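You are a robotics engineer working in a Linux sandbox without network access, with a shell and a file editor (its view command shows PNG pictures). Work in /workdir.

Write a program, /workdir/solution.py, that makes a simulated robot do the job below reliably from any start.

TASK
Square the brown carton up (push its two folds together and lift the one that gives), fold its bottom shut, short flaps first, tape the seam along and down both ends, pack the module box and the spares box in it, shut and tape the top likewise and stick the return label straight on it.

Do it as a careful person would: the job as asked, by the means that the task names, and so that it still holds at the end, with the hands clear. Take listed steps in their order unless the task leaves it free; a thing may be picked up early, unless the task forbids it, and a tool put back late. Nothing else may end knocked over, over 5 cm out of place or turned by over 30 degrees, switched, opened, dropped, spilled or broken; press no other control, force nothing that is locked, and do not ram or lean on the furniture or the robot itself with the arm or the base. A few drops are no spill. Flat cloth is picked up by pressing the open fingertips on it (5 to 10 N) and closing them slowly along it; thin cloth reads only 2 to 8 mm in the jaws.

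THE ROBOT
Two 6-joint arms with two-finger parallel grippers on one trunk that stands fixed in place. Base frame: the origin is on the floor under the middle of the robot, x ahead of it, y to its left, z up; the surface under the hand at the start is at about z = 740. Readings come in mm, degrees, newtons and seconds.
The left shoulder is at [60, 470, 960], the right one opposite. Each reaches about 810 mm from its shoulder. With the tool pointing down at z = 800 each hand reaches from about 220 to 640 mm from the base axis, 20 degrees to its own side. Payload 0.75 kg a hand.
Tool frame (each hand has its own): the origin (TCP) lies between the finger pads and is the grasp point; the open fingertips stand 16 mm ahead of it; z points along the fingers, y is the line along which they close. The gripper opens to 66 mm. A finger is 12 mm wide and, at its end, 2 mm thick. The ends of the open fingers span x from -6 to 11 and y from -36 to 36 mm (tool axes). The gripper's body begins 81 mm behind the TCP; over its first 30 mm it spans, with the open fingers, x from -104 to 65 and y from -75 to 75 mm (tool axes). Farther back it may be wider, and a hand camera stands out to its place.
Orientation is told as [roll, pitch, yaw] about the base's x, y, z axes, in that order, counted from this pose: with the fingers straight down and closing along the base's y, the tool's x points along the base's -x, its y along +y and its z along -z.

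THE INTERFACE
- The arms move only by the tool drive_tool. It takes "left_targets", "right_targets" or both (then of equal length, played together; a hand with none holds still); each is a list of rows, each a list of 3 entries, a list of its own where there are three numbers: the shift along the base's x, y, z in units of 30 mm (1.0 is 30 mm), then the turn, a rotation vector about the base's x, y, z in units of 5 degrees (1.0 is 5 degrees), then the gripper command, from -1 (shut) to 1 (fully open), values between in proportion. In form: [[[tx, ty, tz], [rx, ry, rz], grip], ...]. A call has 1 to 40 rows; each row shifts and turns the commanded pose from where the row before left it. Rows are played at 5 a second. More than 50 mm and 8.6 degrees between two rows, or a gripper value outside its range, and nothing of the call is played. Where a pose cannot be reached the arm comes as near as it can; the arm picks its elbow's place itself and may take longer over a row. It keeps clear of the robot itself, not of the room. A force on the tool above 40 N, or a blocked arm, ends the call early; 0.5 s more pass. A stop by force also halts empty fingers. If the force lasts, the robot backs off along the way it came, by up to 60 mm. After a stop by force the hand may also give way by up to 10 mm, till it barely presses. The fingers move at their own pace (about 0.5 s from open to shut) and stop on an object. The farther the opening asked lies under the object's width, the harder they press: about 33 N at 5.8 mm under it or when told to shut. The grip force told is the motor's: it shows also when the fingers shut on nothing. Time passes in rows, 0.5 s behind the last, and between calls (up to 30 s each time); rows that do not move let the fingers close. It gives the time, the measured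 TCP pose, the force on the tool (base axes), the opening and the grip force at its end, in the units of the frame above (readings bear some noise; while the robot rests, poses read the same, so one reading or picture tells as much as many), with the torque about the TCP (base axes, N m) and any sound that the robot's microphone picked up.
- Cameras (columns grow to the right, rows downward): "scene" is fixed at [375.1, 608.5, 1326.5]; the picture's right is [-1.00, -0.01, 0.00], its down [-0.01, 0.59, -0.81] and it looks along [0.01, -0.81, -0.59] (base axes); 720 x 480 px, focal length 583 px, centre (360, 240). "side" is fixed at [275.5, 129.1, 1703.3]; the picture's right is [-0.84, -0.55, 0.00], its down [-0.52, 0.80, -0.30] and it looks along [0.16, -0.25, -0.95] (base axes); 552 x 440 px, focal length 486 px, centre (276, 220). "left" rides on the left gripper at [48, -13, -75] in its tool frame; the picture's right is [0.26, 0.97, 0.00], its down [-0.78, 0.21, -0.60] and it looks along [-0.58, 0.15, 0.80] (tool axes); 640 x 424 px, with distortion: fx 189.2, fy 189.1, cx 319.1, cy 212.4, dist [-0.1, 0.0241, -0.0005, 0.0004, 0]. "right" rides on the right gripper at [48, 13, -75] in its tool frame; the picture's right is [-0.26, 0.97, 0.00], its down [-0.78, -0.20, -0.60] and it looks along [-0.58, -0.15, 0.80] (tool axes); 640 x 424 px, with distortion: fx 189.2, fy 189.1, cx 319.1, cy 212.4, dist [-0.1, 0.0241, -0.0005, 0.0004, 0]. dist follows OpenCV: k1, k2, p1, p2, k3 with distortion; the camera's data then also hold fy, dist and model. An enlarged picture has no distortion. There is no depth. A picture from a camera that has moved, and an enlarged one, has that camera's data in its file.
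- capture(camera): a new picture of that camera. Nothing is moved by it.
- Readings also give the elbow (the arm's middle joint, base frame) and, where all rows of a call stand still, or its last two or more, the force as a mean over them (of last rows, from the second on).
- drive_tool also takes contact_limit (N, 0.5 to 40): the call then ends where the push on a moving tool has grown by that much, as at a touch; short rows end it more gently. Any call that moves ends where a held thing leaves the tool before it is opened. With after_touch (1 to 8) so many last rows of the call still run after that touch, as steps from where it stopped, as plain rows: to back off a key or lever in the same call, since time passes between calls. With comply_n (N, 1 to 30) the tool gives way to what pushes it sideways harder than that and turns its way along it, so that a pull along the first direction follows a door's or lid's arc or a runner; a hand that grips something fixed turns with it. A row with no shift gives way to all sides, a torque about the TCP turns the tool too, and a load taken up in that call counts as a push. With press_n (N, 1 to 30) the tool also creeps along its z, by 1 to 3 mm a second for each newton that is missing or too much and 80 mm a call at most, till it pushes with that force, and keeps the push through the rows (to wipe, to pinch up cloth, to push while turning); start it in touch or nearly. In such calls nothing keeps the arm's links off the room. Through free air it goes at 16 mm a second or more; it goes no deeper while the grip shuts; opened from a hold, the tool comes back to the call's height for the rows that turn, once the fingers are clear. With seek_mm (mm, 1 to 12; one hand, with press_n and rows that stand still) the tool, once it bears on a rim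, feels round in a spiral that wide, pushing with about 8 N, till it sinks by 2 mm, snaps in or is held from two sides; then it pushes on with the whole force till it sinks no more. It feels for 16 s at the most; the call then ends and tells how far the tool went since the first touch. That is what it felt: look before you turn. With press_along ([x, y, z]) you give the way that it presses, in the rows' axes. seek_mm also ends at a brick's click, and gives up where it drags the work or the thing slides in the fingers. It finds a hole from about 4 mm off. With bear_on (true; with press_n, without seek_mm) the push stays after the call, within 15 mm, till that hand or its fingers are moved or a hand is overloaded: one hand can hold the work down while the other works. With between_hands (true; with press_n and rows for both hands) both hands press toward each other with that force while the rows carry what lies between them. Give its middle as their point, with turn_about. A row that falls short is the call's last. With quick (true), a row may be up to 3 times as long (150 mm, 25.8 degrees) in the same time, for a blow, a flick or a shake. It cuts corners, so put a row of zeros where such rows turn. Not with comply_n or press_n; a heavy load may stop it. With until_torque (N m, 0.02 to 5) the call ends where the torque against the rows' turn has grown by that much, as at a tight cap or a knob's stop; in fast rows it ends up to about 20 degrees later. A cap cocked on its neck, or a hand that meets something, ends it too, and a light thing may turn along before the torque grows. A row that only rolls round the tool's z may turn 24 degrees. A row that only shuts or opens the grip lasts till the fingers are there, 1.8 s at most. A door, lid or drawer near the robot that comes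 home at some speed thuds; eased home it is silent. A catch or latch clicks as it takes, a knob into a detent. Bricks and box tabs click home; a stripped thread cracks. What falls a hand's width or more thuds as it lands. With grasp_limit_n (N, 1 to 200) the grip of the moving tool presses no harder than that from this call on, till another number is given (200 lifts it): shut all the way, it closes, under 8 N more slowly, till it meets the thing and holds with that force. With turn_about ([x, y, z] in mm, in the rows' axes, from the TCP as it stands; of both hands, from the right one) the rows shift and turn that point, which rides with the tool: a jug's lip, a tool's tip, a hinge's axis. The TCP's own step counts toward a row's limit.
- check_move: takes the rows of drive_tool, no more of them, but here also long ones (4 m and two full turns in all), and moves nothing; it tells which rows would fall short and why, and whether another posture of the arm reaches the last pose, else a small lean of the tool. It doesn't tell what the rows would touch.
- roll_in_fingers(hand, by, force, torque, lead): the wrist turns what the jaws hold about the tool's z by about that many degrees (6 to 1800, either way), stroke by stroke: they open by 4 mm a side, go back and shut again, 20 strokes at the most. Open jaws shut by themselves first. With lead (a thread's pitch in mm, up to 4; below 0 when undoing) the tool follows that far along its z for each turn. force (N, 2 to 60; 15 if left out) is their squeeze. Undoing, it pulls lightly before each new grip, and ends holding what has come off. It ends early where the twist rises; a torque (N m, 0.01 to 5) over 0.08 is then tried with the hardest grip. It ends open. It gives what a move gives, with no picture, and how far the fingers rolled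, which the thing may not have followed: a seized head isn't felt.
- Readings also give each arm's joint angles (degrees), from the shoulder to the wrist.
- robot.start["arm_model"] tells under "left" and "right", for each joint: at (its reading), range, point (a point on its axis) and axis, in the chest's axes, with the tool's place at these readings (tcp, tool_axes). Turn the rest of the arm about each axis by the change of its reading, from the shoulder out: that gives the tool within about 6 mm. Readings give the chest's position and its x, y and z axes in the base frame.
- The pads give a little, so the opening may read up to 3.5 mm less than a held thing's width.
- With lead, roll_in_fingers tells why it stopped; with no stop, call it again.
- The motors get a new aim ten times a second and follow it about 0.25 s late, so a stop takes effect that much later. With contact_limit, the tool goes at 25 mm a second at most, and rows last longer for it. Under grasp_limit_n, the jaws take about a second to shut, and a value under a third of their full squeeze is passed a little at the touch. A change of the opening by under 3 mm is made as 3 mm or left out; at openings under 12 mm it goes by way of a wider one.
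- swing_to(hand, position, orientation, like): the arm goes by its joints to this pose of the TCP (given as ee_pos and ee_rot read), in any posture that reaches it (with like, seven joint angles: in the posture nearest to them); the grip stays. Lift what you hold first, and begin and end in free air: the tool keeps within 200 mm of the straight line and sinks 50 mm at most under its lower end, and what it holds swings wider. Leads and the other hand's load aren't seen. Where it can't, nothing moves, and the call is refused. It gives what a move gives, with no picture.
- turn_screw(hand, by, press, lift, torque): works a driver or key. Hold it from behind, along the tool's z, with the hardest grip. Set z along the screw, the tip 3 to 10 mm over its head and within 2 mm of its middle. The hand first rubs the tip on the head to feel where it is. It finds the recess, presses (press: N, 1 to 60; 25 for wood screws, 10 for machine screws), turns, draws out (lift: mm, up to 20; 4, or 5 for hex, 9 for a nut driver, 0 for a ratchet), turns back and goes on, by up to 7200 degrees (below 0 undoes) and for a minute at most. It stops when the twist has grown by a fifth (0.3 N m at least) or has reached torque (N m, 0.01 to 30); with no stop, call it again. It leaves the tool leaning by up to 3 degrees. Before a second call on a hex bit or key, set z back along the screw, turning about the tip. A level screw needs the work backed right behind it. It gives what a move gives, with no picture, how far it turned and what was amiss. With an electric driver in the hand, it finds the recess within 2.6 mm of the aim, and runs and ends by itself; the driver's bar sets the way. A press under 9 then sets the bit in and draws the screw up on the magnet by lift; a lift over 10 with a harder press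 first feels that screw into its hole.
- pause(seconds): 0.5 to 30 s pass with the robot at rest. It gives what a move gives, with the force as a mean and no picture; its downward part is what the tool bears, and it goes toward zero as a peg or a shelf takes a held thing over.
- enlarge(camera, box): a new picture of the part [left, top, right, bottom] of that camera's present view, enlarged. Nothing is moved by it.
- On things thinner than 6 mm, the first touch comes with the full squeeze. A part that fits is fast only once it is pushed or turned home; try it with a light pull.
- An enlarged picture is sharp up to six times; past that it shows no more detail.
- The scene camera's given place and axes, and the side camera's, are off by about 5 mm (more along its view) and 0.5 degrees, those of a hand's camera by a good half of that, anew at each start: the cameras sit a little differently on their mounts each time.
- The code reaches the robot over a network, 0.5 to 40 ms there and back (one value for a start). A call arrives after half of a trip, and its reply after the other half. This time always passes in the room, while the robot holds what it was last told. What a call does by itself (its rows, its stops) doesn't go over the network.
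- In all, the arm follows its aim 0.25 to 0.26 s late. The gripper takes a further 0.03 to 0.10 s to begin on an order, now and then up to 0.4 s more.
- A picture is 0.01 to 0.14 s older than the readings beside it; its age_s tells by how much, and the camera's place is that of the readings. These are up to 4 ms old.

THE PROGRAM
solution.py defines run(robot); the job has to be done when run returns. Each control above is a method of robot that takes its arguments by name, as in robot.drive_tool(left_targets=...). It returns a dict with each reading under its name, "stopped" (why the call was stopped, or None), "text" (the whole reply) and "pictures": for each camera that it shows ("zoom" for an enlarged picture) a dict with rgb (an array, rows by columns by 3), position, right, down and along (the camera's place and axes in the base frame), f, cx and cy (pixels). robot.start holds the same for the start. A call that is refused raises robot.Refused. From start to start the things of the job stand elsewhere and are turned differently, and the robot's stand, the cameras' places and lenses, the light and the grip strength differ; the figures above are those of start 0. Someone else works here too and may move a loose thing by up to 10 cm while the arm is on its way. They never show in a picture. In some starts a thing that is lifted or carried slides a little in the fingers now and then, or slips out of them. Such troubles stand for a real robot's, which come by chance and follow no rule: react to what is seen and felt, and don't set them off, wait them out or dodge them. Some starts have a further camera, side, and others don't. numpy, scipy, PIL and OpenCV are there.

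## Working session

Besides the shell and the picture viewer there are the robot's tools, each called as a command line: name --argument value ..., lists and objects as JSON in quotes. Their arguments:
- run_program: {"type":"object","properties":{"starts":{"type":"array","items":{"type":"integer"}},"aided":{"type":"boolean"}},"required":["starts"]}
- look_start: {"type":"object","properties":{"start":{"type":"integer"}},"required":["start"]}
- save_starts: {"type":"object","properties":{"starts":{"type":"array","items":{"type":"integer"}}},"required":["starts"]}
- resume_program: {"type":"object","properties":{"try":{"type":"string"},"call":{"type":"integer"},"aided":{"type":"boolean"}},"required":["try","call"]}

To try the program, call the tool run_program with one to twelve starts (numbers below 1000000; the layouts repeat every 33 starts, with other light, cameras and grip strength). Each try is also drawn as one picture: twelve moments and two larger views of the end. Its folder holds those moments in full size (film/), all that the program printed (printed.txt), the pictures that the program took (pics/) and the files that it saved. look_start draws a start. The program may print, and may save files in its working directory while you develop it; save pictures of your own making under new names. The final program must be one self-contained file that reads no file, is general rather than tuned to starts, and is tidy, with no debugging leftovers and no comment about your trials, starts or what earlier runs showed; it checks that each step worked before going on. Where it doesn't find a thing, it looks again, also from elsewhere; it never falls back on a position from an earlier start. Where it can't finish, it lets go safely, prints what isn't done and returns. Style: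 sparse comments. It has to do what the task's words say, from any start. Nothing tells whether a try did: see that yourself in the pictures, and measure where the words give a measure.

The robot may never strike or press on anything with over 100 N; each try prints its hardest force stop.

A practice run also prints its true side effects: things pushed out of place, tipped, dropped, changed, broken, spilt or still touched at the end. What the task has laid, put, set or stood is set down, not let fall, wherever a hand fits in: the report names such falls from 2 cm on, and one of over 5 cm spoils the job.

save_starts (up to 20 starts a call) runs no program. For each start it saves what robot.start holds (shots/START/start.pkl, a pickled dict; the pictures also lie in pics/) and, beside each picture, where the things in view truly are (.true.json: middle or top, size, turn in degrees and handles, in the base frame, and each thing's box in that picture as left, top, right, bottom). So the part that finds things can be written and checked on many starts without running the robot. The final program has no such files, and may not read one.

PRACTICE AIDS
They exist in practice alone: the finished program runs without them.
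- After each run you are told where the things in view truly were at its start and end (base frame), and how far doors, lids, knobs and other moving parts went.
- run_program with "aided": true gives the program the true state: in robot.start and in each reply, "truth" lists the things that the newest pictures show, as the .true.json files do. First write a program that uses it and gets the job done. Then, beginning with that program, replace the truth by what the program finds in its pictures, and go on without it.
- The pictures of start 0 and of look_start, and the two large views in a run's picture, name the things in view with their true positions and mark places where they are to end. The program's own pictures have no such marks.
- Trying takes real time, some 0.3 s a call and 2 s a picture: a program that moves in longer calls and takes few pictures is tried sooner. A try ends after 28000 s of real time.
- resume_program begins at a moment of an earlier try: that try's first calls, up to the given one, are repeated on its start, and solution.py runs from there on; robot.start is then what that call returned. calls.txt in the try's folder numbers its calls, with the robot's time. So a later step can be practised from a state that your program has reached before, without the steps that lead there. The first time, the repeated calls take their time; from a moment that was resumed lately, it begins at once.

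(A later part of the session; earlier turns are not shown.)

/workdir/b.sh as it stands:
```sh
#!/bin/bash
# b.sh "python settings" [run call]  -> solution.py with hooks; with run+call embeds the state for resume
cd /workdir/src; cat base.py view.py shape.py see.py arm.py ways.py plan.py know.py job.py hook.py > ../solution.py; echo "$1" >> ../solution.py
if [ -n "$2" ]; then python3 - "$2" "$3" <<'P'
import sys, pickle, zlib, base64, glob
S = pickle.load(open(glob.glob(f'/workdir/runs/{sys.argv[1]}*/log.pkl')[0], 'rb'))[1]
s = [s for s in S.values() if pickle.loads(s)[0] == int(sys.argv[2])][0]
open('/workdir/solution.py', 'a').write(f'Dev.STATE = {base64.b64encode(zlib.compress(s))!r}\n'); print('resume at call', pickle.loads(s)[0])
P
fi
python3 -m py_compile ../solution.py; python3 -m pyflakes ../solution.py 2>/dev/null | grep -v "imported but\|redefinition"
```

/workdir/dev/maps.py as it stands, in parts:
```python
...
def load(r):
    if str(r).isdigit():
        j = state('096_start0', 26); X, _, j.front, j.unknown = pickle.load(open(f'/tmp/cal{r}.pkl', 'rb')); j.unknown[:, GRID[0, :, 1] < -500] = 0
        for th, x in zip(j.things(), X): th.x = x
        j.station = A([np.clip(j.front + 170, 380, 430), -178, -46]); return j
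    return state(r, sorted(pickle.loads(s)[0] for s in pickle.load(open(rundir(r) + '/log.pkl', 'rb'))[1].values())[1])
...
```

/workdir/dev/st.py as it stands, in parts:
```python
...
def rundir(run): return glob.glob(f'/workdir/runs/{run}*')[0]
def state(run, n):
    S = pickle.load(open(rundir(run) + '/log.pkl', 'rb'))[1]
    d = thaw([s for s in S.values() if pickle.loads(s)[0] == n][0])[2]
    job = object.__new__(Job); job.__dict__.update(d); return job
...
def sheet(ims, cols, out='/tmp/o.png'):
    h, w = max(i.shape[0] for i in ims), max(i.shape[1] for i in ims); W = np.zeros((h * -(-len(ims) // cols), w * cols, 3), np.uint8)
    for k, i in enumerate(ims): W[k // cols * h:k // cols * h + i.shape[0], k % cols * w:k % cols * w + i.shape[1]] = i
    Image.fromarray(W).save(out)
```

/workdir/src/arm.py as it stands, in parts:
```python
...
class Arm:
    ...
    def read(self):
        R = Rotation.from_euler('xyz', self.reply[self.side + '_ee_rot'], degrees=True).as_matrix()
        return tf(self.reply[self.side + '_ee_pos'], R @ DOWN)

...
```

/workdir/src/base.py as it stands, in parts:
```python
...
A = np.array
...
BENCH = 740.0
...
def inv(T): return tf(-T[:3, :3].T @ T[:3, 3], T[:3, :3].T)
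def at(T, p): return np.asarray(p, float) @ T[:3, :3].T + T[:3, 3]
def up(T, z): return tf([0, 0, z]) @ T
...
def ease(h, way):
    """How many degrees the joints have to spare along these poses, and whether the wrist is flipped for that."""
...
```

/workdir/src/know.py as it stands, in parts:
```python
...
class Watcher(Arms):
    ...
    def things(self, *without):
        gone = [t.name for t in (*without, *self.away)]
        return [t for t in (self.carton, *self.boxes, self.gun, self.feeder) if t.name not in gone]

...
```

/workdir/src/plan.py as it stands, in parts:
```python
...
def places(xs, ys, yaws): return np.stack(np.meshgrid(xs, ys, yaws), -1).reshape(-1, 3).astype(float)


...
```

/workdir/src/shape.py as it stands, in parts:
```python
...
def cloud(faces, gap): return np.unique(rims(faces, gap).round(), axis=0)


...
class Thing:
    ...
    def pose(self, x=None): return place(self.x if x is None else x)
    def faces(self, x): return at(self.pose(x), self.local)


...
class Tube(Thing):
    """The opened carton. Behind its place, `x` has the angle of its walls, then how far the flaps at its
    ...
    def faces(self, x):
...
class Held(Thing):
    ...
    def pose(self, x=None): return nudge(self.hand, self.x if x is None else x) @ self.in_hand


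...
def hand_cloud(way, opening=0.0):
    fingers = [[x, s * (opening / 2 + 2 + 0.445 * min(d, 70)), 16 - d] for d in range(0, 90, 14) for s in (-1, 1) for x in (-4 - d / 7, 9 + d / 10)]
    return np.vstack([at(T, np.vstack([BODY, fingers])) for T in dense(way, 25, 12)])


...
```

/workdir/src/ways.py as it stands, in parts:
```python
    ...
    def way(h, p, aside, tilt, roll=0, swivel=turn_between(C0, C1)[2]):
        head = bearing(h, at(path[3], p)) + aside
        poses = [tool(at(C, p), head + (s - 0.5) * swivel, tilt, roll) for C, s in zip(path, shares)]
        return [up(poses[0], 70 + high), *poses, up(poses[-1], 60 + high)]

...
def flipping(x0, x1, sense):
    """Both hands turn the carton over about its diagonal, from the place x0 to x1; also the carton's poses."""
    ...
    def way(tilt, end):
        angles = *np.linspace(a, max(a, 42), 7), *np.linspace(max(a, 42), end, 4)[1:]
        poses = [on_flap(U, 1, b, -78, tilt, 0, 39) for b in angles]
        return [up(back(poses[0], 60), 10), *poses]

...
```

run_program --starts '[236,215,206,207,208,209]' --aided false

```text
start 236: the program ran to its end; ended at 1188 s after 646 calls; force stops 0; side effects: none; picture: runs/147_start236/film.png
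truly, at the start (base frame, mm): brown carton middle [471.0, -84.0, 742.0], turned -110.0 degrees; module box middle [408.0, 91.0, 755.0], turned -5.0 degrees; brown carton inside top [431.0, -69.0, 813.0], turned -110.0 degrees; spares box middle [391.0, 203.0, 756.0], turned 108.0 degrees; return label middle [579.0, 130.0, 815.0], turned -62.0 degrees; brown carton back bottom flap middle [345.0, -187.0, 751.0], turned to 0.0 degrees (shut 90.0, open 0.0); power socket middle [425.0, 410.0, 749.0], turned 3.0 degrees; label feeder middle [608.0, 146.0, 777.0], turned -62.0 degrees; brown carton right bottom flap middle [338.0, -217.0, 744.0], turned to -0.0 degrees (shut 90.0, open 0.0); guide pin middle [490.0, 410.0, 753.0], turned -87.0 degrees; brown carton front bottom flap middle [392.0, -55.0, 742.0], turned to 0.0 degrees (shut 90.0, open 0.0); brown carton back wall middle [424.0, -215.0, 751.0], turned to 178.0 degrees (shut 90.0, open 0.0); brown carton left bottom flap middle [406.0, -28.0, 748.0], turned to 0.0 degrees (shut 90.0, open 0.0); brown carton right wall middle [414.0, -244.0, 744.0], turned to 2.0 degrees (shut 90.0, open 0.0); capacitor middle [420.0, 465.0, 753.0], turned -95.0 degrees; guide pin middle [550.0, 410.0, 753.0], turned -95.0 degrees
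truly, at the end (base frame, mm): brown carton middle [478.0, -124.0, 790.0], turned -48.0 degrees; module box middle [425.0, -171.0, 762.0], turned 133.0 degrees; brown carton inside top [425.0, -172.0, 748.0], turned -48.0 degrees; spares box middle [423.0, -171.0, 793.0], turned 132.0 degrees; return label middle [403.0, -191.0, 840.0], turned -135.0 degrees; brown carton left top flap middle [378.0, -122.0, 834.0], turned to 89.9 degrees (shut 90.0, open 0.0); brown carton back top flap middle [395.0, -193.0, 838.0], turned to 90.2 degrees (shut 90.0, open 0.0); brown carton front top flap middle [452.0, -148.0, 838.0], turned to 90.2 degrees (shut 90.0, open 0.0); brown carton left wall middle [355.0, -95.0, 790.0], turned to 91.7 degrees (shut 90.0, open 0.0); brown carton back wall middle [369.0, -217.0, 790.0], turned to 88.3 degrees (shut 90.0, open 0.0); brown carton right top flap middle [469.0, -219.0, 834.0], turned to 89.9 degrees (shut 90.0, open 0.0); brown carton left bottom flap middle [378.0, -122.0, 745.0], turned to 89.7 degrees (shut 90.0, open 0.0); brown carton right wall middle [492.0, -246.0, 790.0], turned to 91.7 degrees (shut 90.0, open 0.0); brown carton back bottom flap middle [395.0, -193.0, 742.0], turned to 90.0 degrees (shut 90.0, open 0.0); brown carton front bottom flap middle [452.0, -148.0, 742.0], turned to 90.0 degrees (shut 90.0, open 0.0); blue tape gun middle [496.0, -408.0, 769.0], turned 10.0 degrees
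truly, parts that move: brown carton back bottom flap turns from 90 (shut) to 0 (open) degrees: 0 at the start, -1.5 to 90.4 on the way, 90 at the end; brown carton right bottom flap turns from 90 (shut) to 0 (open) degrees: -0 at the start, -0 to 107.3 on the way, 89.7 at the end; brown carton front bottom flap turns from 90 (shut) to 0 (open) degrees: 0 at the start, -1.5 to 90.4 on the way, 90 at the end; brown carton back wall turns from 90 (shut) to 0 (open) degrees: 178 at the start, 45 to 178 on the way, 88.3 at the end; brown carton left bottom flap turns from 90 (shut) to 0 (open) degrees: 0 at the start, 0 to 109.2 on the way, 89.7 at the end; brown carton right wall turns from 90 (shut) to 0 (open) degrees: 2 at the start, 2 to 135 on the way, 91.7 at the end; brown carton back top flap turns from 90 (shut) to 0 (open) degrees: 0 at the start, -58.6 to 90.4 on the way, 90.2 at the end; brown carton right top flap turns from 90 (shut) to 0 (open) degrees: -0 at the start, -0 to 105.1 on the way, 89.9 at the end

start 215: the program ran to its end; ended at 1238 s after 683 calls; force stops 0; side effects: none; picture: runs/147_start215/film.png
truly, at the start (base frame, mm): module box middle [448.0, 164.0, 755.0], turned -178.0 degrees; brown carton inside top [391.0, 11.0, 813.0], turned -86.0 degrees; spares box middle [479.0, 275.0, 756.0], turned -153.0 degrees; return label middle [582.0, 251.0, 815.0], turned -87.0 degrees; brown carton back bottom flap middle [359.0, -132.0, 751.0], turned to 0.0 degrees (shut 90.0, open 0.0); brown carton front bottom flap middle [350.0, 8.0, 742.0], turned to 0.0 degrees (shut 90.0, open 0.0); brown carton left bottom flap middle [352.0, 38.0, 748.0], turned to 0.0 degrees (shut 90.0, open 0.0); brown carton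 left wall middle [431.0, 44.0, 748.0], turned to 2.0 degrees (shut 90.0, open 0.0); brown carton right bottom flap middle [365.0, -161.0, 744.0], turned to -0.0 degrees (shut 90.0, open 0.0); brown carton back wall middle [443.0, -126.0, 751.0], turned to 178.0 degrees (shut 90.0, open 0.0); brown carton left top flap middle [511.0, 49.0, 748.0], turned to 0.0 degrees (shut 90.0, open 0.0); label feeder middle [615.0, 252.0, 777.0], turned -87.0 degrees; brown carton front top flap middle [517.0, 19.0, 742.0], turned to 0.0 degrees (shut 90.0, open 0.0); brown carton back top flap middle [526.0, -121.0, 751.0], turned to 0.0 degrees (shut 90.0, open 0.0); power socket middle [375.0, 510.0, 749.0], turned 3.0 degrees; brown carton right top flap middle [524.0, -151.0, 744.0], turned to -0.0 degrees (shut 90.0, open 0.0)
truly, at the end (base frame, mm): brown carton middle [458.0, -37.0, 790.0], turned -46.0 degrees; module box middle [400.0, -85.0, 762.0], turned -46.0 degrees; brown carton inside top [406.0, -87.0, 748.0], turned -46.0 degrees; spares box middle [403.0, -85.0, 793.0], turned 133.0 degrees; return label middle [381.0, -110.0, 840.0], turned -134.0 degrees; brown carton left top flap middle [358.0, -38.0, 834.0], turned to 89.9 degrees (shut 90.0, open 0.0); brown carton back top flap middle [377.0, -109.0, 838.0], turned to 90.2 degrees (shut 90.0, open 0.0); brown carton front top flap middle [432.0, -62.0, 838.0], turned to 90.2 degrees (shut 90.0, open 0.0); brown carton left wall middle [334.0, -12.0, 790.0], turned to 91.5 degrees (shut 90.0, open 0.0); brown carton back wall middle [352.0, -134.0, 790.0], turned to 88.5 degrees (shut 90.0, open 0.0); brown carton right top flap middle [451.0, -132.0, 834.0], turned to 89.9 degrees (shut 90.0, open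 0.0); brown carton left bottom flap middle [358.0, -38.0, 745.0], turned to 89.7 degrees (shut 90.0, open 0.0); brown carton right wall middle [475.0, -159.0, 790.0], turned to 91.5 degrees (shut 90.0, open 0.0); brown carton back bottom flap middle [377.0, -109.0, 742.0], turned to 90.0 degrees (shut 90.0, open 0.0); brown carton front bottom flap middle [432.0, -62.0, 742.0], turned to 90.0 degrees (shut 90.0, open 0.0); blue tape gun middle [428.0, -305.0, 769.0], turned 11.0 degrees
truly, parts that move: brown carton back bottom flap turns from 90 (shut) to 0 (open) degrees: 0 at the start, 0 to 90.4 on the way, 90 at the end; brown carton front bottom flap turns from 90 (shut) to 0 (open) degrees: 0 at the start, -0.7 to 90.4 on the way, 90 at the end; brown carton left bottom flap turns from 90 (shut) to 0 (open) degrees: 0 at the start, 0 to 103.6 on the way, 89.7 at the end; brown carton left wall turns from 90 (shut) to 0 (open) degrees: 2 at the start, 2 to 135 on the way, 91.5 at the end; brown carton right bottom flap turns from 90 (shut) to 0 (open) degrees: -0 at the start, -0 to 107.5 on the way, 89.7 at the end; brown carton back wall turns from 90 (shut) to 0 (open) degrees: 178 at the start, 45 to 178 on the way, 88.5 at the end; brown carton left top flap turns from 90 (shut) to 0 (open) degrees: 0 at the start, 0 to 104.9 on the way, 89.9 at the end; brown carton front top flap turns from 90 (shut) to 0 (open) degrees: 0 at the start, -56.5 to 90.4 on the way, 90.2 at the end

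start 206: the program ran to its end; ended at 1181 s after 652 calls; force stops 0; side effects: none; picture: runs/147_start206/film.png
truly, at the start (base frame, mm): brown carton middle [463.0, -96.0, 742.0], turned -76.0 degrees; module box middle [403.0, 92.0, 755.0], turned -2.0 degrees; brown carton inside top [422.0, -106.0, 813.0], turned -76.0 degrees; spares box middle [447.0, 308.0, 756.0], turned -97.0 degrees; return label middle [637.0, 142.0, 815.0], turned -61.0 degrees; brown carton left bottom flap middle [378.0, -86.0, 748.0], turned to 0.0 degrees (shut 90.0, open 0.0); brown carton front bottom flap middle [382.0, -116.0, 742.0], turned to 0.0 degrees (shut 90.0, open 0.0); brown carton left wall middle [456.0, -66.0, 748.0], turned to 2.0 degrees (shut 90.0, open 0.0); brown carton back bottom flap middle [415.0, -252.0, 751.0], turned to 0.0 degrees (shut 90.0, open 0.0); brown carton right bottom flap middle [426.0, -280.0, 744.0], turned to -0.0 degrees (shut 90.0, open 0.0); brown carton back wall middle [497.0, -231.0, 751.0], turned to 178.0 degrees (shut 90.0, open 0.0); brown carton left top flap middle [533.0, -47.0, 748.0], turned to 0.0 degrees (shut 90.0, open 0.0); brown carton right wall middle [504.0, -261.0, 744.0], turned to 2.0 degrees (shut 90.0, open 0.0); brown carton front top flap middle [544.0, -75.0, 742.0], turned to 0.0 degrees (shut 90.0, open 0.0); brown carton back top flap middle [578.0, -211.0, 751.0], turned to 0.0 degrees (shut 90.0, open 0.0); brown carton right top flap middle [582.0, -241.0, 744.0], turned to -0.0 degrees (shut 90.0, open 0.0)
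truly, at the end (base frame, mm): brown carton middle [483.0, -109.0, 790.0], turned -46.0 degrees; module box middle [431.0, -159.0, 762.0], turned 134.0 degrees; brown carton inside top [431.0, -159.0, 748.0], turned -46.0 degrees; spares box middle [433.0, -156.0, 793.0], turned -46.0 degrees; return label middle [405.0, -177.0, 840.0], turned -133.0 degrees; brown carton left top flap middle [386.0, -112.0, 834.0], turned to 89.9 degrees (shut 90.0, open 0.0); brown carton back top flap middle [406.0, -185.0, 838.0], turned to 90.2 degrees (shut 90.0, open 0.0); brown carton front top flap middle [457.0, -134.0, 838.0], turned to 90.2 degrees (shut 90.0, open 0.0); brown carton left wall middle [361.0, -87.0, 790.0], turned to 89.5 degrees (shut 90.0, open 0.0); brown carton back wall middle [380.0, -210.0, 790.0], turned to 90.5 degrees (shut 90.0, open 0.0); brown carton right top flap middle [477.0, -208.0, 834.0], turned to 89.9 degrees (shut 90.0, open 0.0); brown carton left bottom flap middle [386.0, -112.0, 745.0], turned to 89.7 degrees (shut 90.0, open 0.0); brown carton right wall middle [502.0, -233.0, 790.0], turned to 89.5 degrees (shut 90.0, open 0.0); brown carton back bottom flap middle [406.0, -185.0, 742.0], turned to 90.0 degrees (shut 90.0, open 0.0); brown carton front bottom flap middle [457.0, -134.0, 742.0], turned to 90.0 degrees (shut 90.0, open 0.0); brown carton right bottom flap middle [477.0, -208.0, 745.0], turned to 89.7 degrees (shut 90.0, open 0.0)
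truly, parts that move: brown carton left bottom flap turns from 90 (shut) to 0 (open) degrees: 0 at the start, 0 to 109.4 on the way, 89.7 at the end; brown carton front bottom flap turns from 90 (shut) to 0 (open) degrees: 0 at the start, 0 to 90.4 on the way, 90 at the end; brown carton left wall turns from 90 (shut) to 0 (open) degrees: 2 at the start, 2 to 135 on the way, 89.5 at the end; brown carton back bottom flap turns from 90 (shut) to 0 (open) degrees: 0 at the start, -1.3 to 90.4 on the way, 90 at the end; brown carton right bottom flap turns from 90 (shut) to 0 (open) degrees: -0 at the start, -0 to 106.6 on the way, 89.7 at the end; brown carton back wall turns from 90 (shut) to 0 (open) degrees: 178 at the start, 45 to 178 on the way, 90.5 at the end; brown carton left top flap turns from 90 (shut) to 0 (open) degrees: 0 at the start, -1.7 to 101.8 on the way, 89.9 at the end; brown carton right wall turns from 90 (shut) to 0 (open) degrees: 2 at the start, 2 to 135 on the way, 89.5 at the end

start 207: the program ran to its end; ended at 1256 s after 714 calls; force stops 0; side effects: none; picture: runs/147_start207/film.png
truly, at the start (base frame, mm): brown carton middle [501.0, -86.0, 742.0], turned -98.0 degrees; module box middle [478.0, 174.0, 755.0], turned 91.0 degrees; brown carton inside top [459.0, -80.0, 813.0], turned -98.0 degrees; spares box middle [302.0, 105.0, 756.0], turned -154.0 degrees; return label middle [566.0, 118.0, 815.0], turned -102.0 degrees; brown carton back bottom flap middle [399.0, -213.0, 751.0], turned to 0.0 degrees (shut 90.0, open 0.0); brown carton right bottom flap middle [399.0, -243.0, 744.0], turned to -0.0 degrees (shut 90.0, open 0.0); brown carton back wall middle [482.0, -224.0, 751.0],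 turned to 178.0 degrees (shut 90.0, open 0.0); brown carton right wall middle [478.0, -254.0, 744.0], turned to 2.0 degrees (shut 90.0, open 0.0); brown carton front bottom flap middle [418.0, -74.0, 742.0], turned to 0.0 degrees (shut 90.0, open 0.0); brown carton left bottom flap middle [426.0, -45.0, 748.0], turned to 0.0 degrees (shut 90.0, open 0.0); brown carton left wall middle [505.0, -56.0, 748.0], turned to 2.0 degrees (shut 90.0, open 0.0); brown carton back top flap middle [565.0, -235.0, 751.0], turned to 0.0 degrees (shut 90.0, open 0.0); brown carton right top flap middle [557.0, -265.0, 744.0], turned to -0.0 degrees (shut 90.0, open 0.0); power socket middle [375.0, 360.0, 749.0], turned 3.0 degrees; guide pin middle [440.0, 360.0, 753.0], turned -87.0 degrees
truly, at the end (base frame, mm): brown carton middle [464.0, -119.0, 790.0], turned -46.0 degrees; module box middle [411.0, -166.0, 762.0], turned 134.0 degrees; brown carton inside top [412.0, -169.0, 748.0], turned -46.0 degrees; spares box middle [411.0, -167.0, 793.0], turned 134.0 degrees; return label middle [387.0, -190.0, 840.0], turned -135.0 degrees; brown carton left top flap middle [365.0, -121.0, 834.0], turned to 89.9 degrees (shut 90.0, open 0.0); brown carton back top flap middle [384.0, -192.0, 838.0], turned to 90.2 degrees (shut 90.0, open 0.0); brown carton front top flap middle [438.0, -144.0, 838.0], turned to 90.2 degrees (shut 90.0, open 0.0); brown carton left wall middle [341.0, -95.0, 790.0], turned to 90.9 degrees (shut 90.0, open 0.0); brown carton back wall middle [359.0, -217.0, 790.0], turned to 89.1 degrees (shut 90.0, open 0.0); brown carton right top flap middle [458.0, -215.0, 834.0], turned to 89.9 degrees (shut 90.0, open 0.0); brown carton left bottom flap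 middle [365.0, -121.0, 745.0], turned to 89.7 degrees (shut 90.0, open 0.0); brown carton right wall middle [482.0, -241.0, 790.0], turned to 90.9 degrees (shut 90.0, open 0.0); brown carton back bottom flap middle [384.0, -192.0, 742.0], turned to 90.0 degrees (shut 90.0, open 0.0); brown carton front bottom flap middle [438.0, -144.0, 742.0], turned to 90.0 degrees (shut 90.0, open 0.0); brown carton right bottom flap middle [458.0, -215.0, 745.0], turned to 89.7 degrees (shut 90.0, open 0.0)
truly, parts that move: brown carton back bottom flap turns from 90 (shut) to 0 (open) degrees: 0 at the start, 0 to 90.4 on the way, 90 at the end; brown carton right bottom flap turns from 90 (shut) to 0 (open) degrees: -0 at the start, -0 to 107.4 on the way, 89.7 at the end; brown carton back wall turns from 90 (shut) to 0 (open) degrees: 178 at the start, 45 to 178 on the way, 89.1 at the end; brown carton right wall turns from 90 (shut) to 0 (open) degrees: 2 at the start, 2 to 135 on the way, 90.9 at the end; brown carton front bottom flap turns from 90 (shut) to 0 (open) degrees: 0 at the start, -0.2 to 90.4 on the way, 90 at the end; brown carton left bottom flap turns from 90 (shut) to 0 (open) degrees: 0 at the start, 0 to 109 on the way, 89.7 at the end; brown carton left wall turns from 90 (shut) to 0 (open) degrees: 2 at the start, 2 to 135 on the way, 90.9 at the end; brown carton back top flap turns from 90 (shut) to 0 (open) degrees: 0 at the start, -58.7 to 90.4 on the way, 90.2 at the end
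Trouble with squaring the carton up: the folds do not give

start 208: the program ran to its end; ended at 145 s after 70 calls; force stops 0; side effects: none; picture: runs/147_start208/film.png
truly, at the start (base frame, mm): module box middle [389.0, 60.0, 755.0], turned -99.0 degrees; brown carton inside top [488.0, -130.0, 813.0], turned -90.0 degrees; spares box middle [479.0, 214.0, 756.0], turned 39.0 degrees; return label middle [633.0, 100.0, 815.0], turned -90.0 degrees; brown carton front bottom flap middle [446.0, -130.0, 742.0], turned to 0.0 degrees (shut 90.0, open 0.0); brown carton left bottom flap middle [450.0, -100.0, 748.0], turned to 0.0 degrees (shut 90.0, open 0.0); brown carton back bottom flap middle [446.0, -270.0, 751.0], turned to 0.0 degrees (shut 90.0, open 0.0); brown carton right bottom flap middle [450.0, -300.0, 744.0], turned to -0.0 degrees (shut 90.0, open 0.0); brown carton left wall middle [530.0, -100.0, 748.0], turned to 2.0 degrees (shut 90.0, open 0.0); brown carton back wall middle [530.0, -270.0, 751.0], turned to 178.0 degrees (shut 90.0, open 0.0); power socket middle [475.0, 360.0, 749.0], turned 3.0 degrees; brown carton right wall middle [530.0, -300.0, 744.0], turned to 2.0 degrees (shut 90.0, open 0.0); guide pin middle [540.0, 360.0, 753.0], turned -87.0 degrees; capacitor middle [470.0, 415.0, 753.0], turned -95.0 degrees; brown carton left top flap middle [610.0, -100.0, 748.0], turned to 0.0 degrees (shut 90.0, open 0.0); brown carton front top flap middle [614.0, -130.0, 742.0], turned to 0.0 degrees (shut 90.0, open 0.0)
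truly, at the end (base frame, mm): brown carton middle [530.0, -130.0, 742.0], turned -90.0 degrees; module box middle [389.0, 60.0, 755.0], turned -99.0 degrees; brown carton inside top [488.0, -130.0, 813.0], turned -90.0 degrees; spares box middle [479.0, 214.0, 756.0], turned 39.0 degrees; return label middle [633.0, 100.0, 815.0], turned -90.0 degrees; brown carton left bottom flap middle [450.0, -100.0, 748.0], turned to 0.0 degrees (shut 90.0, open 0.0); brown carton front bottom flap middle [446.0, -130.0, 742.0], turned to 0.0 degrees (shut 90.0, open 0.0); brown carton left wall middle [530.0, -100.0, 748.0], turned to 2.0 degrees (shut 90.0, open 0.0); brown carton back bottom flap middle [446.0, -270.0, 751.0], turned to 0.0 degrees (shut 90.0, open 0.0); brown carton right bottom flap middle [450.0, -300.0, 744.0], turned to -0.0 degrees (shut 90.0, open 0.0); brown carton back wall middle [530.0, -270.0, 751.0], turned to 178.0 degrees (shut 90.0, open 0.0); brown carton right wall middle [530.0, -300.0, 744.0], turned to 2.0 degrees (shut 90.0, open 0.0); brown carton left top flap middle [610.0, -100.0, 748.0], turned to 0.0 degrees (shut 90.0, open 0.0); brown carton front top flap middle [614.0, -130.0, 742.0], turned to 0.0 degrees (shut 90.0, open 0.0); brown carton back top flap middle [614.0, -270.0, 751.0], turned to 0.0 degrees (shut 90.0, open 0.0); brown carton right top flap middle [610.0, -300.0, 744.0], turned to -0.0 degrees (shut 90.0, open 0.0)
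truly, parts that move: brown carton front bottom flap turns from 90 (shut) to 0 (open) degrees: 0 at the start, 0 to 0 on the way, 0 at the end; brown carton left bottom flap turns from 90 (shut) to 0 (open) degrees: 0 at the start, 0 to 0 on the way, 0 at the end; brown carton back bottom flap turns from 90 (shut) to 0 (open) degrees: 0 at the start, 0 to 0 on the way, 0 at the end; brown carton right bottom flap turns from 90 (shut) to 0 (open) degrees: -0 at the start, -0 to -0 on the way, -0 at the end; brown carton left wall turns from 90 (shut) to 0 (open) degrees: 2 at the start, 2 to 2 on the way, 2 at the end; brown carton back wall turns from 90 (shut) to 0 (open) degrees: 178 at the start, 178 to 178 on the way, 178 at the end; brown carton right wall turns from 90 (shut) to 0 (open) degrees: 2 at the start, 2 to 2 on the way, 2 at the end; brown carton left top flap turns from 90 (shut) to 0 (open) degrees: 0 at the start, 0 to 0 on the way, 0 at the end
Trouble with squaring the carton up: there is no room to turn the carton over
Trouble with squaring the carton up: there is no room to turn the carton over
Trouble with squaring the carton up: there is no room to turn the carton over
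Trouble with squaring the carton up: there is no room to turn the carton over
Trouble with squaring the carton up: there is no room to turn the carton over
Trouble with squaring the carton up: there is no room to turn the carton over
Trouble with squaring the carton up: there is no room to turn the carton over
Trouble with squaring the carton up: there is no room to turn the carton over
Not done: squaring the carton up, standing it on end, shutting and taping its bottom, turning it over, spreading its flaps, packing the module box, packing the spares box, shutting and taping its top, peeling the label off, sticking it on, putting the tape gun back

start 209: the program ran to its end; ended at 1089 s after 611 calls; force stops 0; side effects: none; picture: runs/147_start209/film.png
truly, at the start (base frame, mm): brown carton middle [365.0, -53.0, 742.0], turned -112.0 degrees; module box middle [317.0, 171.0, 755.0], turned -43.0 degrees; brown carton inside top [326.0, -37.0, 813.0], turned -112.0 degrees; spares box middle [333.0, 354.0, 756.0], turned -7.0 degrees; return label middle [472.0, 250.0, 815.0], turned -82.0 degrees; brown carton left wall middle [376.0, -25.0, 748.0], turned to 2.0 degrees (shut 90.0, open 0.0); brown carton left bottom flap middle [302.0, 5.0, 748.0], turned to 0.0 degrees (shut 90.0, open 0.0); brown carton front bottom flap middle [287.0, -21.0, 742.0], turned to 0.0 degrees (shut 90.0, open 0.0); brown carton left top flap middle [451.0, -55.0, 748.0], turned to 0.0 degrees (shut 90.0, open 0.0); brown carton back wall middle [313.0, -183.0, 751.0], turned to 178.0 degrees (shut 90.0, open 0.0); brown carton front top flap middle [443.0, -84.0, 742.0], turned to 0.0 degrees (shut 90.0, open 0.0); label feeder middle [505.0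, 255.0, 777.0], turned -82.0 degrees; brown carton back bottom flap middle [235.0, -151.0, 751.0], turned to 0.0 degrees (shut 90.0, open 0.0); brown carton back top flap middle [390.0, -214.0, 751.0], turned to 0.0 degrees (shut 90.0, open 0.0); brown carton right wall middle [301.0, -211.0, 744.0], turned to 2.0 degrees (shut 90.0, open 0.0); guide pin middle [450.0, 460.0, 753.0], turned -95.0 degrees
truly, at the end (base frame, mm): brown carton middle [426.0, -123.0, 790.0], turned -47.0 degrees; module box middle [371.0, -173.0, 762.0], turned 132.0 degrees; brown carton inside top [373.0, -171.0, 748.0], turned -47.0 degrees; spares box middle [369.0, -165.0, 793.0], turned -47.0 degrees; return label middle [346.0, -189.0, 840.0], turned -135.0 degrees; brown carton left top flap middle [326.0, -122.0, 834.0], turned to 89.9 degrees (shut 90.0, open 0.0); brown carton back top flap middle [344.0, -193.0, 838.0], turned to 90.2 degrees (shut 90.0, open 0.0); brown carton front top flap middle [400.0, -147.0, 838.0], turned to 90.2 degrees (shut 90.0, open 0.0); brown carton left wall middle [303.0, -95.0, 790.0], turned to 91.6 degrees (shut 90.0, open 0.0); brown carton back wall middle [317.0, -217.0, 790.0], turned to 88.4 degrees (shut 90.0, open 0.0); brown carton right top flap middle [417.0, -218.0, 834.0], turned to 89.9 degrees (shut 90.0, open 0.0); brown carton left bottom flap middle [326.0, -122.0, 745.0], turned to 89.7 degrees (shut 90.0, open 0.0); brown carton right wall middle [441.0, -245.0, 790.0], turned to 91.6 degrees (shut 90.0, open 0.0); brown carton back bottom flap middle [344.0, -193.0, 742.0], turned to 90.0 degrees (shut 90.0, open 0.0); brown carton front bottom flap middle [400.0, -147.0, 742.0], turned to 90.0 degrees (shut 90.0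, open 0.0); blue tape gun middle [531.0, -413.0, 769.0], turned -4.0 degrees
truly, parts that move: brown carton left wall turns from 90 (shut) to 0 (open) degrees: 2 at the start, 2 to 135 on the way, 91.6 at the end; brown carton left bottom flap turns from 90 (shut) to 0 (open) degrees: 0 at the start, 0 to 109.1 on the way, 89.7 at the end; brown carton front bottom flap turns from 90 (shut) to 0 (open) degrees: 0 at the start, 0 to 90.4 on the way, 90 at the end; brown carton left top flap turns from 90 (shut) to 0 (open) degrees: 0 at the start, 0 to 107.9 on the way, 89.9 at the end; brown carton back wall turns from 90 (shut) to 0 (open) degrees: 178 at the start, 45 to 178 on the way, 88.4 at the end; brown carton front top flap turns from 90 (shut) to 0 (open) degrees: 0 at the start, -57.7 to 90.4 on the way, 90.2 at the end; brown carton back bottom flap turns from 90 (shut) to 0 (open) degrees: 0 at the start, -0.2 to 90.4 on the way, 90 at the end; brown carton back top flap turns from 90 (shut) to 0 (open) degrees: 0 at the start, -58.4 to 90.4 on the way, 90.2 at the end
```

```bash
cd /workdir; sed -n 1,153p src/plan.py; sed -n '/^def heights/,/^def tape_shows/p' src/see.py; ./b.sh "Dev.tries = 1; Dev.last=1"
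```

```text
# ---------------------------------------------------------------- planning

def footprint(*clouds, below=55):
    """A map of what these clouds of points sweep, low over the bench."""
    out = np.zeros(GRID.shape[:2], np.float32)
    for P in clouds:
        P = P[P[:, 2] < BENCH + below, :2]
        if len(P):
            cv2.fillConvexPoly(out, cv2.convexHull(np.rint((P - GRID[0, 0]) / CELL).astype(np.int32)[:, ::-1].copy()), below)
    return out


def places(xs, ys, yaws): return np.stack(np.meshgrid(xs, ys, yaws), -1).reshape(-1, 3).astype(float)


def spread_out(X, P):
    """The points P of a thing's own frame, at each of the places X."""
    c, s = cd(X[:, 2:]), sd(X[:, 2:])
    return np.dstack([X[:, :1] + c * P[:, 0] - s * P[:, 1], X[:, 1:2] + s * P[:, 0] + c * P[:, 1], 0 * c + P[:, 2] + BENCH])


def low(P, below):
    """The lowest of these points in each square centimetre."""
    P = P[np.argsort(P[:, 2])]
    P = P[P[:, 2] < below]
    return P[np.unique((P[:, :2] / 10).round(), axis=0, return_index=True)[1]]


def tube_cloud(tube, path):
    P = at(inv(tube.middle()), cloud(tube.faces(tube.x), 30))
    return np.vstack([at(M, P) for M in path])


def plan_station(room, front):
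    """Where the carton is to stand while it is shut and packed."""
    X = places([np.clip(front + 170, 380, 430)], np.arange(-170, -85, 8), [-46])
    clear = room(spread_out(X, cloud(block([0, 0, 10], [207, 147, 1]), 10))).min(1)
    x, y, yaw = X[clear.clip(0, 25).argmax()]
    return A([x, y, yaw + np.interp(y, [-140, -90], [0, 3])])


def plan_squaring(flat, boxes, room, front, station, slack=0):
    """Where to square the carton up, and the clouds of points that this sweeps."""
    C0, slab, core = flat.pose(), cloud(flat.local, 15), cloud(block([69.5, 0, 6], [315, 218, 1]), 15)
    tubes = [Tube('lying', [0, 0, 0], a) for a in (22, 45, 90, 115, OVERBEND)]
    walls = np.vstack([cloud(t.faces(t.x), 20) - BENCH * EZ for t in tubes])
    parts = [low(hand_cloud(way), 130) for way in squaring(np.eye(4)).values()] + [low(np.vstack([slab, walls]), 130)]
    X = np.vstack([flat.x, places(np.arange(300, 481, 10), np.arange(-220, 161, 10), np.arange(-110, -49, 5))])
    edge = np.minimum(spread_out(X, A([[-110, 0, 0], [255, 0, 0]]))[..., 0].min(1) - 30, X[:, 0] + 70 * cd(X[:, 2]) - 95)
    X = X[(edge > front - slack) & (spread_out(X, low(walls[walls[:, 2] > 25], 95))[..., 0].min(1) > TRUNK[0] + 17 - slack / 2)]
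    clear = A([room(P).min() for x in np.array_split(X, 40) for P in spread_out(x, np.vstack(parts))])
    X, clear = X[clear >= 10 - slack], clear[clear >= 10 - slack]
    cost = norm(X[:, :2] - flat.x[:2]) + 2 * np.abs(X[:, 2] - flat.x[2])
    cost += (80 + 30 * slack) * (cost > 0) - 14 * clear.clip(0, 25)
    for thing in boxes:
        P = np.vstack(parts)
        cost += 150 * (Room(0 * GRID[..., 0], [thing])(spread_out(X, P[P[:, 2] < 55])).min(1) < 15)
    touching = room(at(C0, core)) == 0
    for x in X[np.argsort(cost)]:
        C, tube = place(x), Tube('lying', x, 80)
        stages = [blend(C0, C, s) for s in np.linspace(0, 1, 9)]
        if (room(A([at(T, core) for T in stages])) == 0)[:, ~touching].any() or spare(squaring(C)) < 8 - slack:
            continue
        way, path = standing(tube, station)
        carried = tube_cloud(tube, path)
        if min(ease('right', way)[0] - 8, room(carried).min() - 10, room(hand_cloud(way, 66)).min() - 10) < -slack:
            continue
        ways = {} if (x == flat.x).all() else dragging(C0, C, room)
        if all(ease(h, way)[0] > 10 - slack and room(hand_cloud(way)).min() >= 5 for h, way in ways.items()):
            return x, [*map(hand_cloud, ways.values()), np.vstack([at(T, slab) for T in stages]), carried] + [at(C, P) for P in parts]


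def plan_flip(tube, room, front):
    """Where to land the carton when it is turned over, and which way round to turn it."""
    best = -999, None
    shape = at(inv(up(tube.pose(), 97)), cloud(tube.faces(tube.x), 30))
    X = places(np.arange(max(340, front + 120), 461, 20), tube.x[1] + np.arange(10, 111, 20), tube.x[2] - 67 + A([-24, -12, 0, 12, 24]))
    for x in X[np.argsort(norm(X - tube.x[:3] - [-10, 40, -67]))]:
        for sense in (1, -1):
            ways, path = flipping(tube.x, x, sense)
            clear = min(room(np.vstack([at(M, shape) for M in path[-8:]])).min(),
                        *(room(hand_cloud(way[-5:], 66)).min() for way in ways.values()))
            if clear - 10 > best[0]:
                best = max(best, (min(spare(ways), clear - 10), (x, sense)), key=lambda pair: pair[0])
        if best[0] > 7:
            break
    if best[0] < 1:
        raise Trouble('there is no room to turn the carton over')
    return best[1]


def flip_clouds(tube, x, sense):
    ways, path = flipping(tube.x, x, sense)
    shape = at(inv(up(tube.pose(), 97)), cloud(tube.faces(tube.x), 30))
    landed = Tube('upright', x)
    return [np.vstack([at(M, shape) for M in path] + [cloud(landed.faces(landed.x), 30)])] + [hand_cloud(way, 66) for way in ways.values()]


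def plan_carry(h, thing, Q, room, P=None, margin=0):
    """A way on which that hand brings the box from P to Q, or None."""
    P, shape = thing.pose() if P is None else P, cloud(thing.local, 20)
    for high in (75, 115, 205, 290):
        if room(A([at(tf([*T[:2, 3], BENCH + high], T[:3, :3]), shape) for T in dense([P, Q], 20)])).min() > 15:
            break
    ends = sorted((Q @ tf(R=rz(about)) for about in (0, 180)), key=lambda T: norm(turn_between(P, T)))
    best = 3 + margin, None
    for way in (carrying(thing, P, end, high, turn, tilt) for tilt in (0, 10, 20, 30) for end in ends for turn in (0, 180)):
        score = ease(h, way)[0]
        if score > best[0]:
            best = max(best, (min(score, room(hand_cloud(way[:3], 66)).min() - 1), way), key=lambda pair: pair[0])
        if best[0] > 8 + margin:
            break
    return best[1]


def graspable(thing, P, room, margin): return any(plan_carry(h, thing, P, room, P, margin) for h in HANDS)


def plan_drawing(thing, room, front):
    """A hand, and a place to which it can draw a hemmed-in box so that the box can be taken up."""
    P, shape, steps = thing.pose(), cloud(thing.local, 15), np.arange(-125, 126, 25)
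    X = thing.x + places(steps, steps, [0])
    for Q in map(place, X[np.argsort(norm(X - thing.x))]):
        clear = room(A([at(blend(P, Q, s), shape) for s in np.linspace(0, 1, 6)]))
        if (clear < 5).sum(1).argmax() or clear[-1].min() < 20 or at(Q, shape)[:, 0].min() < front or not graspable(thing, Q, room, 12):
            continue
        for h in HANDS:
            way = drawing(h, thing, Q, room)
            if ease(h, way)[0] > 5 and room(hand_cloud(way)).min() >= 10:
                return h, Q
    raise Trouble(f'the {thing.name} is hemmed in')


def plan_parking(thing, room, keep_out, front, goal=None):
    """A hand and a free place for the box, or None; given a goal, a place from which the right hand takes it on to there."""
    shape = np.vstack([cloud(thing.local, 15), cloud(block([0, 0, 20], [30, 90, 10]), 15)])
    X = places(np.arange(front + 30, 600, 15), np.arange(-120, 451, 15), np.arange(0, 180, 22.5))
    P = spread_out(X, low(shape, 50))
    clear = np.minimum(room(P).min(1), Room(keep_out, [])(P).min(1))
    on_bench = spread_out(X, thing.local.reshape(-1, 3))[..., 0].min(1) > front - 10
    far = norm(X[:, :2] - SHOULDER['right'][:2])
    cost = (far.clip(540) if goal is not None else 0.3 * norm(X[:, :2] - thing.x[:2]) + 100 * (far > 575)) - 4 * clear + 2 * (280 - X[:, 0]).clip(0)
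    order = np.argsort(cost)
    X = X[order[((clear >= 15) & on_bench & (norm(X[:, :2] - SHOULDER['left'][:2]) < 660))[order]]]
    for margin in (8, 4, 0):
        for Q in map(place, X[:150]):
            for h in HANDS if goal is None or plan_carry('right', thing, goal, room, Q, margin) else ():
                found = plan_carry(h, thing, Q, room, margin=margin)
                if found and room(hand_cloud(found[4:], 66)).min() >= 10:
                    return h, Q


def heights(views, things):
    """The bench's front edge, and how high whatever else may stand: space is free where bench shows through it."""
    Z = A([1, 15, 30, 45, 65, 90, 120, 160, 210, 280.0])
    free = np.zeros((len(Z), *GRID.shape[:2]), bool)
    beside = cv2.dilate(Room(0 * GRID[..., 0], things).reliefs[..., -1], np.ones((7, 7))) > 0
    for v in views:
        bench, T = (v.image()[..., :-3] @ colours('bench') > 0.7).astype(np.uint8), v.pose()
        known = bench.copy()
        for face in np.concatenate([t.faces(t.x) for t in things]):
            if ((face - T[:3, 3]) @ T[:3, 2] > 0.4 * norm(face - T[:3, 3])).all():
                rim = v.project(rims(face[None], 20), T).round().astype(np.int32)
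                cv2.polylines(cv2.fillPoly(known, [rim], 1), [rim], True, 1, 9)
        clear = cv2.erode(np.dstack([bench, known]), np.ones((5, 5))).astype(np.float32)
        for i, z in enumerate(Z):
            seen = sample(clear, np.clip(v.project(level(BENCH + z), T), -9, 9999)) > 0.9
            free[i] |= np.where(beside, seen[..., 1], seen[..., 0])
    free[0] &= free[1]  # shiny parts mirror the bench in their sides
    free[-1] = True
    x, y = GRID[:, 0, 0], GRID[0, :, 1]
    bench = cv2.morphologyEx(free[0].astype(np.uint8), cv2.MORPH_OPEN, np.ones((7, 7)))
    front = np.median(x[bench[:, np.abs(y + 100) < 300].argmax(0)])
    right = y[bench[np.abs(x - front - 150) < 100].argmax(1)].max()
    return front, (Z[free.argmax(0)] - 1) * (GRID > [front + 20, right + 30]).all(-1)


class Room:
    """How far points keep from what stands on the bench, up to 30 mm."""

    def __init__(self, unknown, things):
        relief = np.where(unknown > 0, unknown + BENCH, 0).astype(np.float32)
        for face in (face for t in things for face in t.faces(t.x)):
            cover = np.zeros_like(relief)
            cv2.fillConvexPoly(cover, ((face[:, :2] - GRID[0, 0]) / CELL * 16).astype(np.int32)[:, ::-1].copy(), face[:, 2].max(), shift=4)
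            relief = np.maximum(relief, cover)
        self.reliefs = np.dstack([cv2.dilate(relief, cv2.getStructuringElement(cv2.MORPH_ELLIPSE, (n, n))) for n in range(1, 13, 2)])
        self.wide = cv2.dilate(relief, cv2.getStructuringElement(cv2.MORPH_ELLIPSE, (17, 17))).clip(
            np.where(GRID[..., 0] < TRUNK[0] + 25, TRUNK[1] - 12, BENCH + 35))

    def floor(self, P): return cells(self.wide, P) + 20

    def __call__(self, P):
        return np.maximum(P[..., 2:] - cells(self.reliefs, P), CELL * np.arange(6)).min(-1).clip(0, 30)


def tape_shows(views, U, end):
```

run_program --starts '[208]' --aided true

```text
start 208: the program ran to its end; ended at 74 s after 31 calls; force stops 0; side effects: none; picture: runs/148_start208/film.png
truly, at the start (base frame, mm): module box middle [389.0, 60.0, 755.0], turned -99.0 degrees; brown carton inside top [488.0, -130.0, 813.0], turned -90.0 degrees; spares box middle [479.0, 214.0, 756.0], turned 39.0 degrees; return label middle [633.0, 100.0, 815.0], turned -90.0 degrees; brown carton front bottom flap middle [446.0, -130.0, 742.0], turned to 0.0 degrees (shut 90.0, open 0.0); brown carton left bottom flap middle [450.0, -100.0, 748.0], turned to 0.0 degrees (shut 90.0, open 0.0); brown carton back bottom flap middle [446.0, -270.0, 751.0], turned to 0.0 degrees (shut 90.0, open 0.0); brown carton right bottom flap middle [450.0, -300.0, 744.0], turned to -0.0 degrees (shut 90.0, open 0.0); brown carton left wall middle [530.0, -100.0, 748.0], turned to 2.0 degrees (shut 90.0, open 0.0); brown carton back wall middle [530.0, -270.0, 751.0], turned to 178.0 degrees (shut 90.0, open 0.0); power socket middle [475.0, 360.0, 749.0], turned 3.0 degrees; brown carton right wall middle [530.0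, -300.0, 744.0], turned to 2.0 degrees (shut 90.0, open 0.0); guide pin middle [540.0, 360.0, 753.0], turned -87.0 degrees; capacitor middle [470.0, 415.0, 753.0], turned -95.0 degrees; brown carton left top flap middle [610.0, -100.0, 748.0], turned to 0.0 degrees (shut 90.0, open 0.0); brown carton front top flap middle [614.0, -130.0, 742.0], turned to 0.0 degrees (shut 90.0, open 0.0)
truly, at the end (base frame, mm): module box middle [389.0, 60.0, 755.0], turned -99.0 degrees; brown carton inside top [488.0, -130.0, 813.0], turned -90.0 degrees; spares box middle [479.0, 214.0, 756.0], turned 39.0 degrees; return label middle [633.0, 100.0, 815.0], turned -90.0 degrees; brown carton left bottom flap middle [450.0, -100.0, 748.0], turned to 0.0 degrees (shut 90.0, open 0.0); brown carton front bottom flap middle [446.0, -130.0, 742.0], turned to 0.0 degrees (shut 90.0, open 0.0); brown carton left wall middle [530.0, -100.0, 748.0], turned to 2.0 degrees (shut 90.0, open 0.0); brown carton right bottom flap middle [450.0, -300.0, 744.0], turned to -0.0 degrees (shut 90.0, open 0.0); blue tape gun middle [554.0, -503.0, 769.0], turned 5.0 degrees; brown carton back bottom flap middle [446.0, -270.0, 751.0], turned to 0.0 degrees (shut 90.0, open 0.0); label feeder middle [666.0, 100.0, 777.0], turned -90.0 degrees; brown carton right wall middle [530.0, -300.0, 744.0], turned to 2.0 degrees (shut 90.0, open 0.0); brown carton left top flap middle [610.0, -100.0, 748.0], turned to 0.0 degrees (shut 90.0, open 0.0); brown carton back wall middle [530.0, -270.0, 751.0], turned to 178.0 degrees (shut 90.0, open 0.0); brown carton front top flap middle [614.0, -130.0, 742.0], turned to 0.0 degrees (shut 90.0, open 0.0); power socket middle [475.0, 360.0, 749.0], turned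 3.0 degrees
truly, parts that move: brown carton front bottom flap turns from 90 (shut) to 0 (open) degrees: 0 at the start, 0 to 0 on the way, 0 at the end; brown carton left bottom flap turns from 90 (shut) to 0 (open) degrees: 0 at the start, 0 to 0 on the way, 0 at the end; brown carton back bottom flap turns from 90 (shut) to 0 (open) degrees: 0 at the start, 0 to 0 on the way, 0 at the end; brown carton right bottom flap turns from 90 (shut) to 0 (open) degrees: -0 at the start, -0 to -0 on the way, -0 at the end; brown carton left wall turns from 90 (shut) to 0 (open) degrees: 2 at the start, 2 to 2 on the way, 2 at the end; brown carton back wall turns from 90 (shut) to 0 (open) degrees: 178 at the start, 178 to 178 on the way, 178 at the end; brown carton right wall turns from 90 (shut) to 0 (open) degrees: 2 at the start, 2 to 2 on the way, 2 at the end; brown carton left top flap turns from 90 (shut) to 0 (open) degrees: 0 at the start, 0 to 0 on the way, 0 at the end
[26] 1 there is no room to turn the carton over
Not done 1
```

```bash
cd /workdir; cat > /tmp/f1.py <<'E'
exec(open('/workdir/dev/st.py').read())
def first(run):
    S = pickle.load(open(rundir(run) + '/log.pkl', 'rb'))[1]; return state(run, sorted(S)[1])
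ims = []
for run in ('148_start208', '108_start10'):
    j = first(run); print(run, 'front', j.front, 'station', j.station, [t.x.round() for t in j.things()])
    room = j.room(j.carton, *j.boxes); tube = Tube('inverted', j.station, 90, [90] * 4)
    im = (np.clip(room.reliefs[..., 0] - BENCH, 0, 280) ** 0.5 * 15).astype(np.uint8)[::-1, ::-1]
    ims.append(np.dstack([cv2.resize(im, None, fx=2.5, fy=2.5, interpolation=0)] * 3))
    shape = at(inv(up(tube.pose(), 97)), cloud(tube.faces(tube.x), 30))
    X = places(np.arange(max(340, j.front + 120), 461, 20), tube.x[1] + np.arange(10, 111, 20), tube.x[2] - 67 + A([-24, -12, 0, 12, 24]))
    out = []
    for x in X:
        for sense in (1, -1):
            ways, path = flipping(tube.x, x, sense)
            c = room(np.vstack([at(M, shape) for M in path[-8:]])).min(), *(room(hand_cloud(way[-5:], 66)).min() for way in ways.values())
            e = [ease(h, w)[0] for h, w in ways.items()]
            out.append((min(min(c) - 10, *e), *x, sense, *c, *e))
    out.sort(reverse=True); print(A(out[:8]).round())
sheet(ims, 2)
E
python3 /tmp/f1.py
```

```text
148_start208 front 345.0 station [ 430. -170.  -46.] [array([ 528., -126.,  -89.]), array([386.,  65., -99.]), array([ 476.,  220., -140.]), array([ 555., -497.,    5.]), array([631., 106., -90.])]
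[]
108_start10 front 340.0 station [ 430. -178.  -46.] [array([ 523., -130.,  -90.]), array([383.,  61., -99.]), array([ 474.,  215., -141.]), array([ 548., -501.,    5.]), array([627., 101., -90.])]
[[  20.  460.  -68. -125.    1.   30.   30.   30.   23.   24.]
 [  20.  460.  -88. -125.    1.   30.   30.   30.   23.   23.]
 [  20.  460. -108. -125.    1.   30.   30.   30.   23.   21.]
 [  20.  460. -128. -125.    1.   30.   30.   30.   23.   20.]
 [  19.  460. -148. -125.    1.   30.   30.   30.   21.   19.]
 [  18.  460. -168. -125.    1.   30.   30.   30.   18.   18.]
 [  17.  460.  -68. -113.    1.   30.   30.   30.   23.   17.]
 [  16.  460.  -88. -113.    1.   30.   30.   30.   23.   16.]]
```

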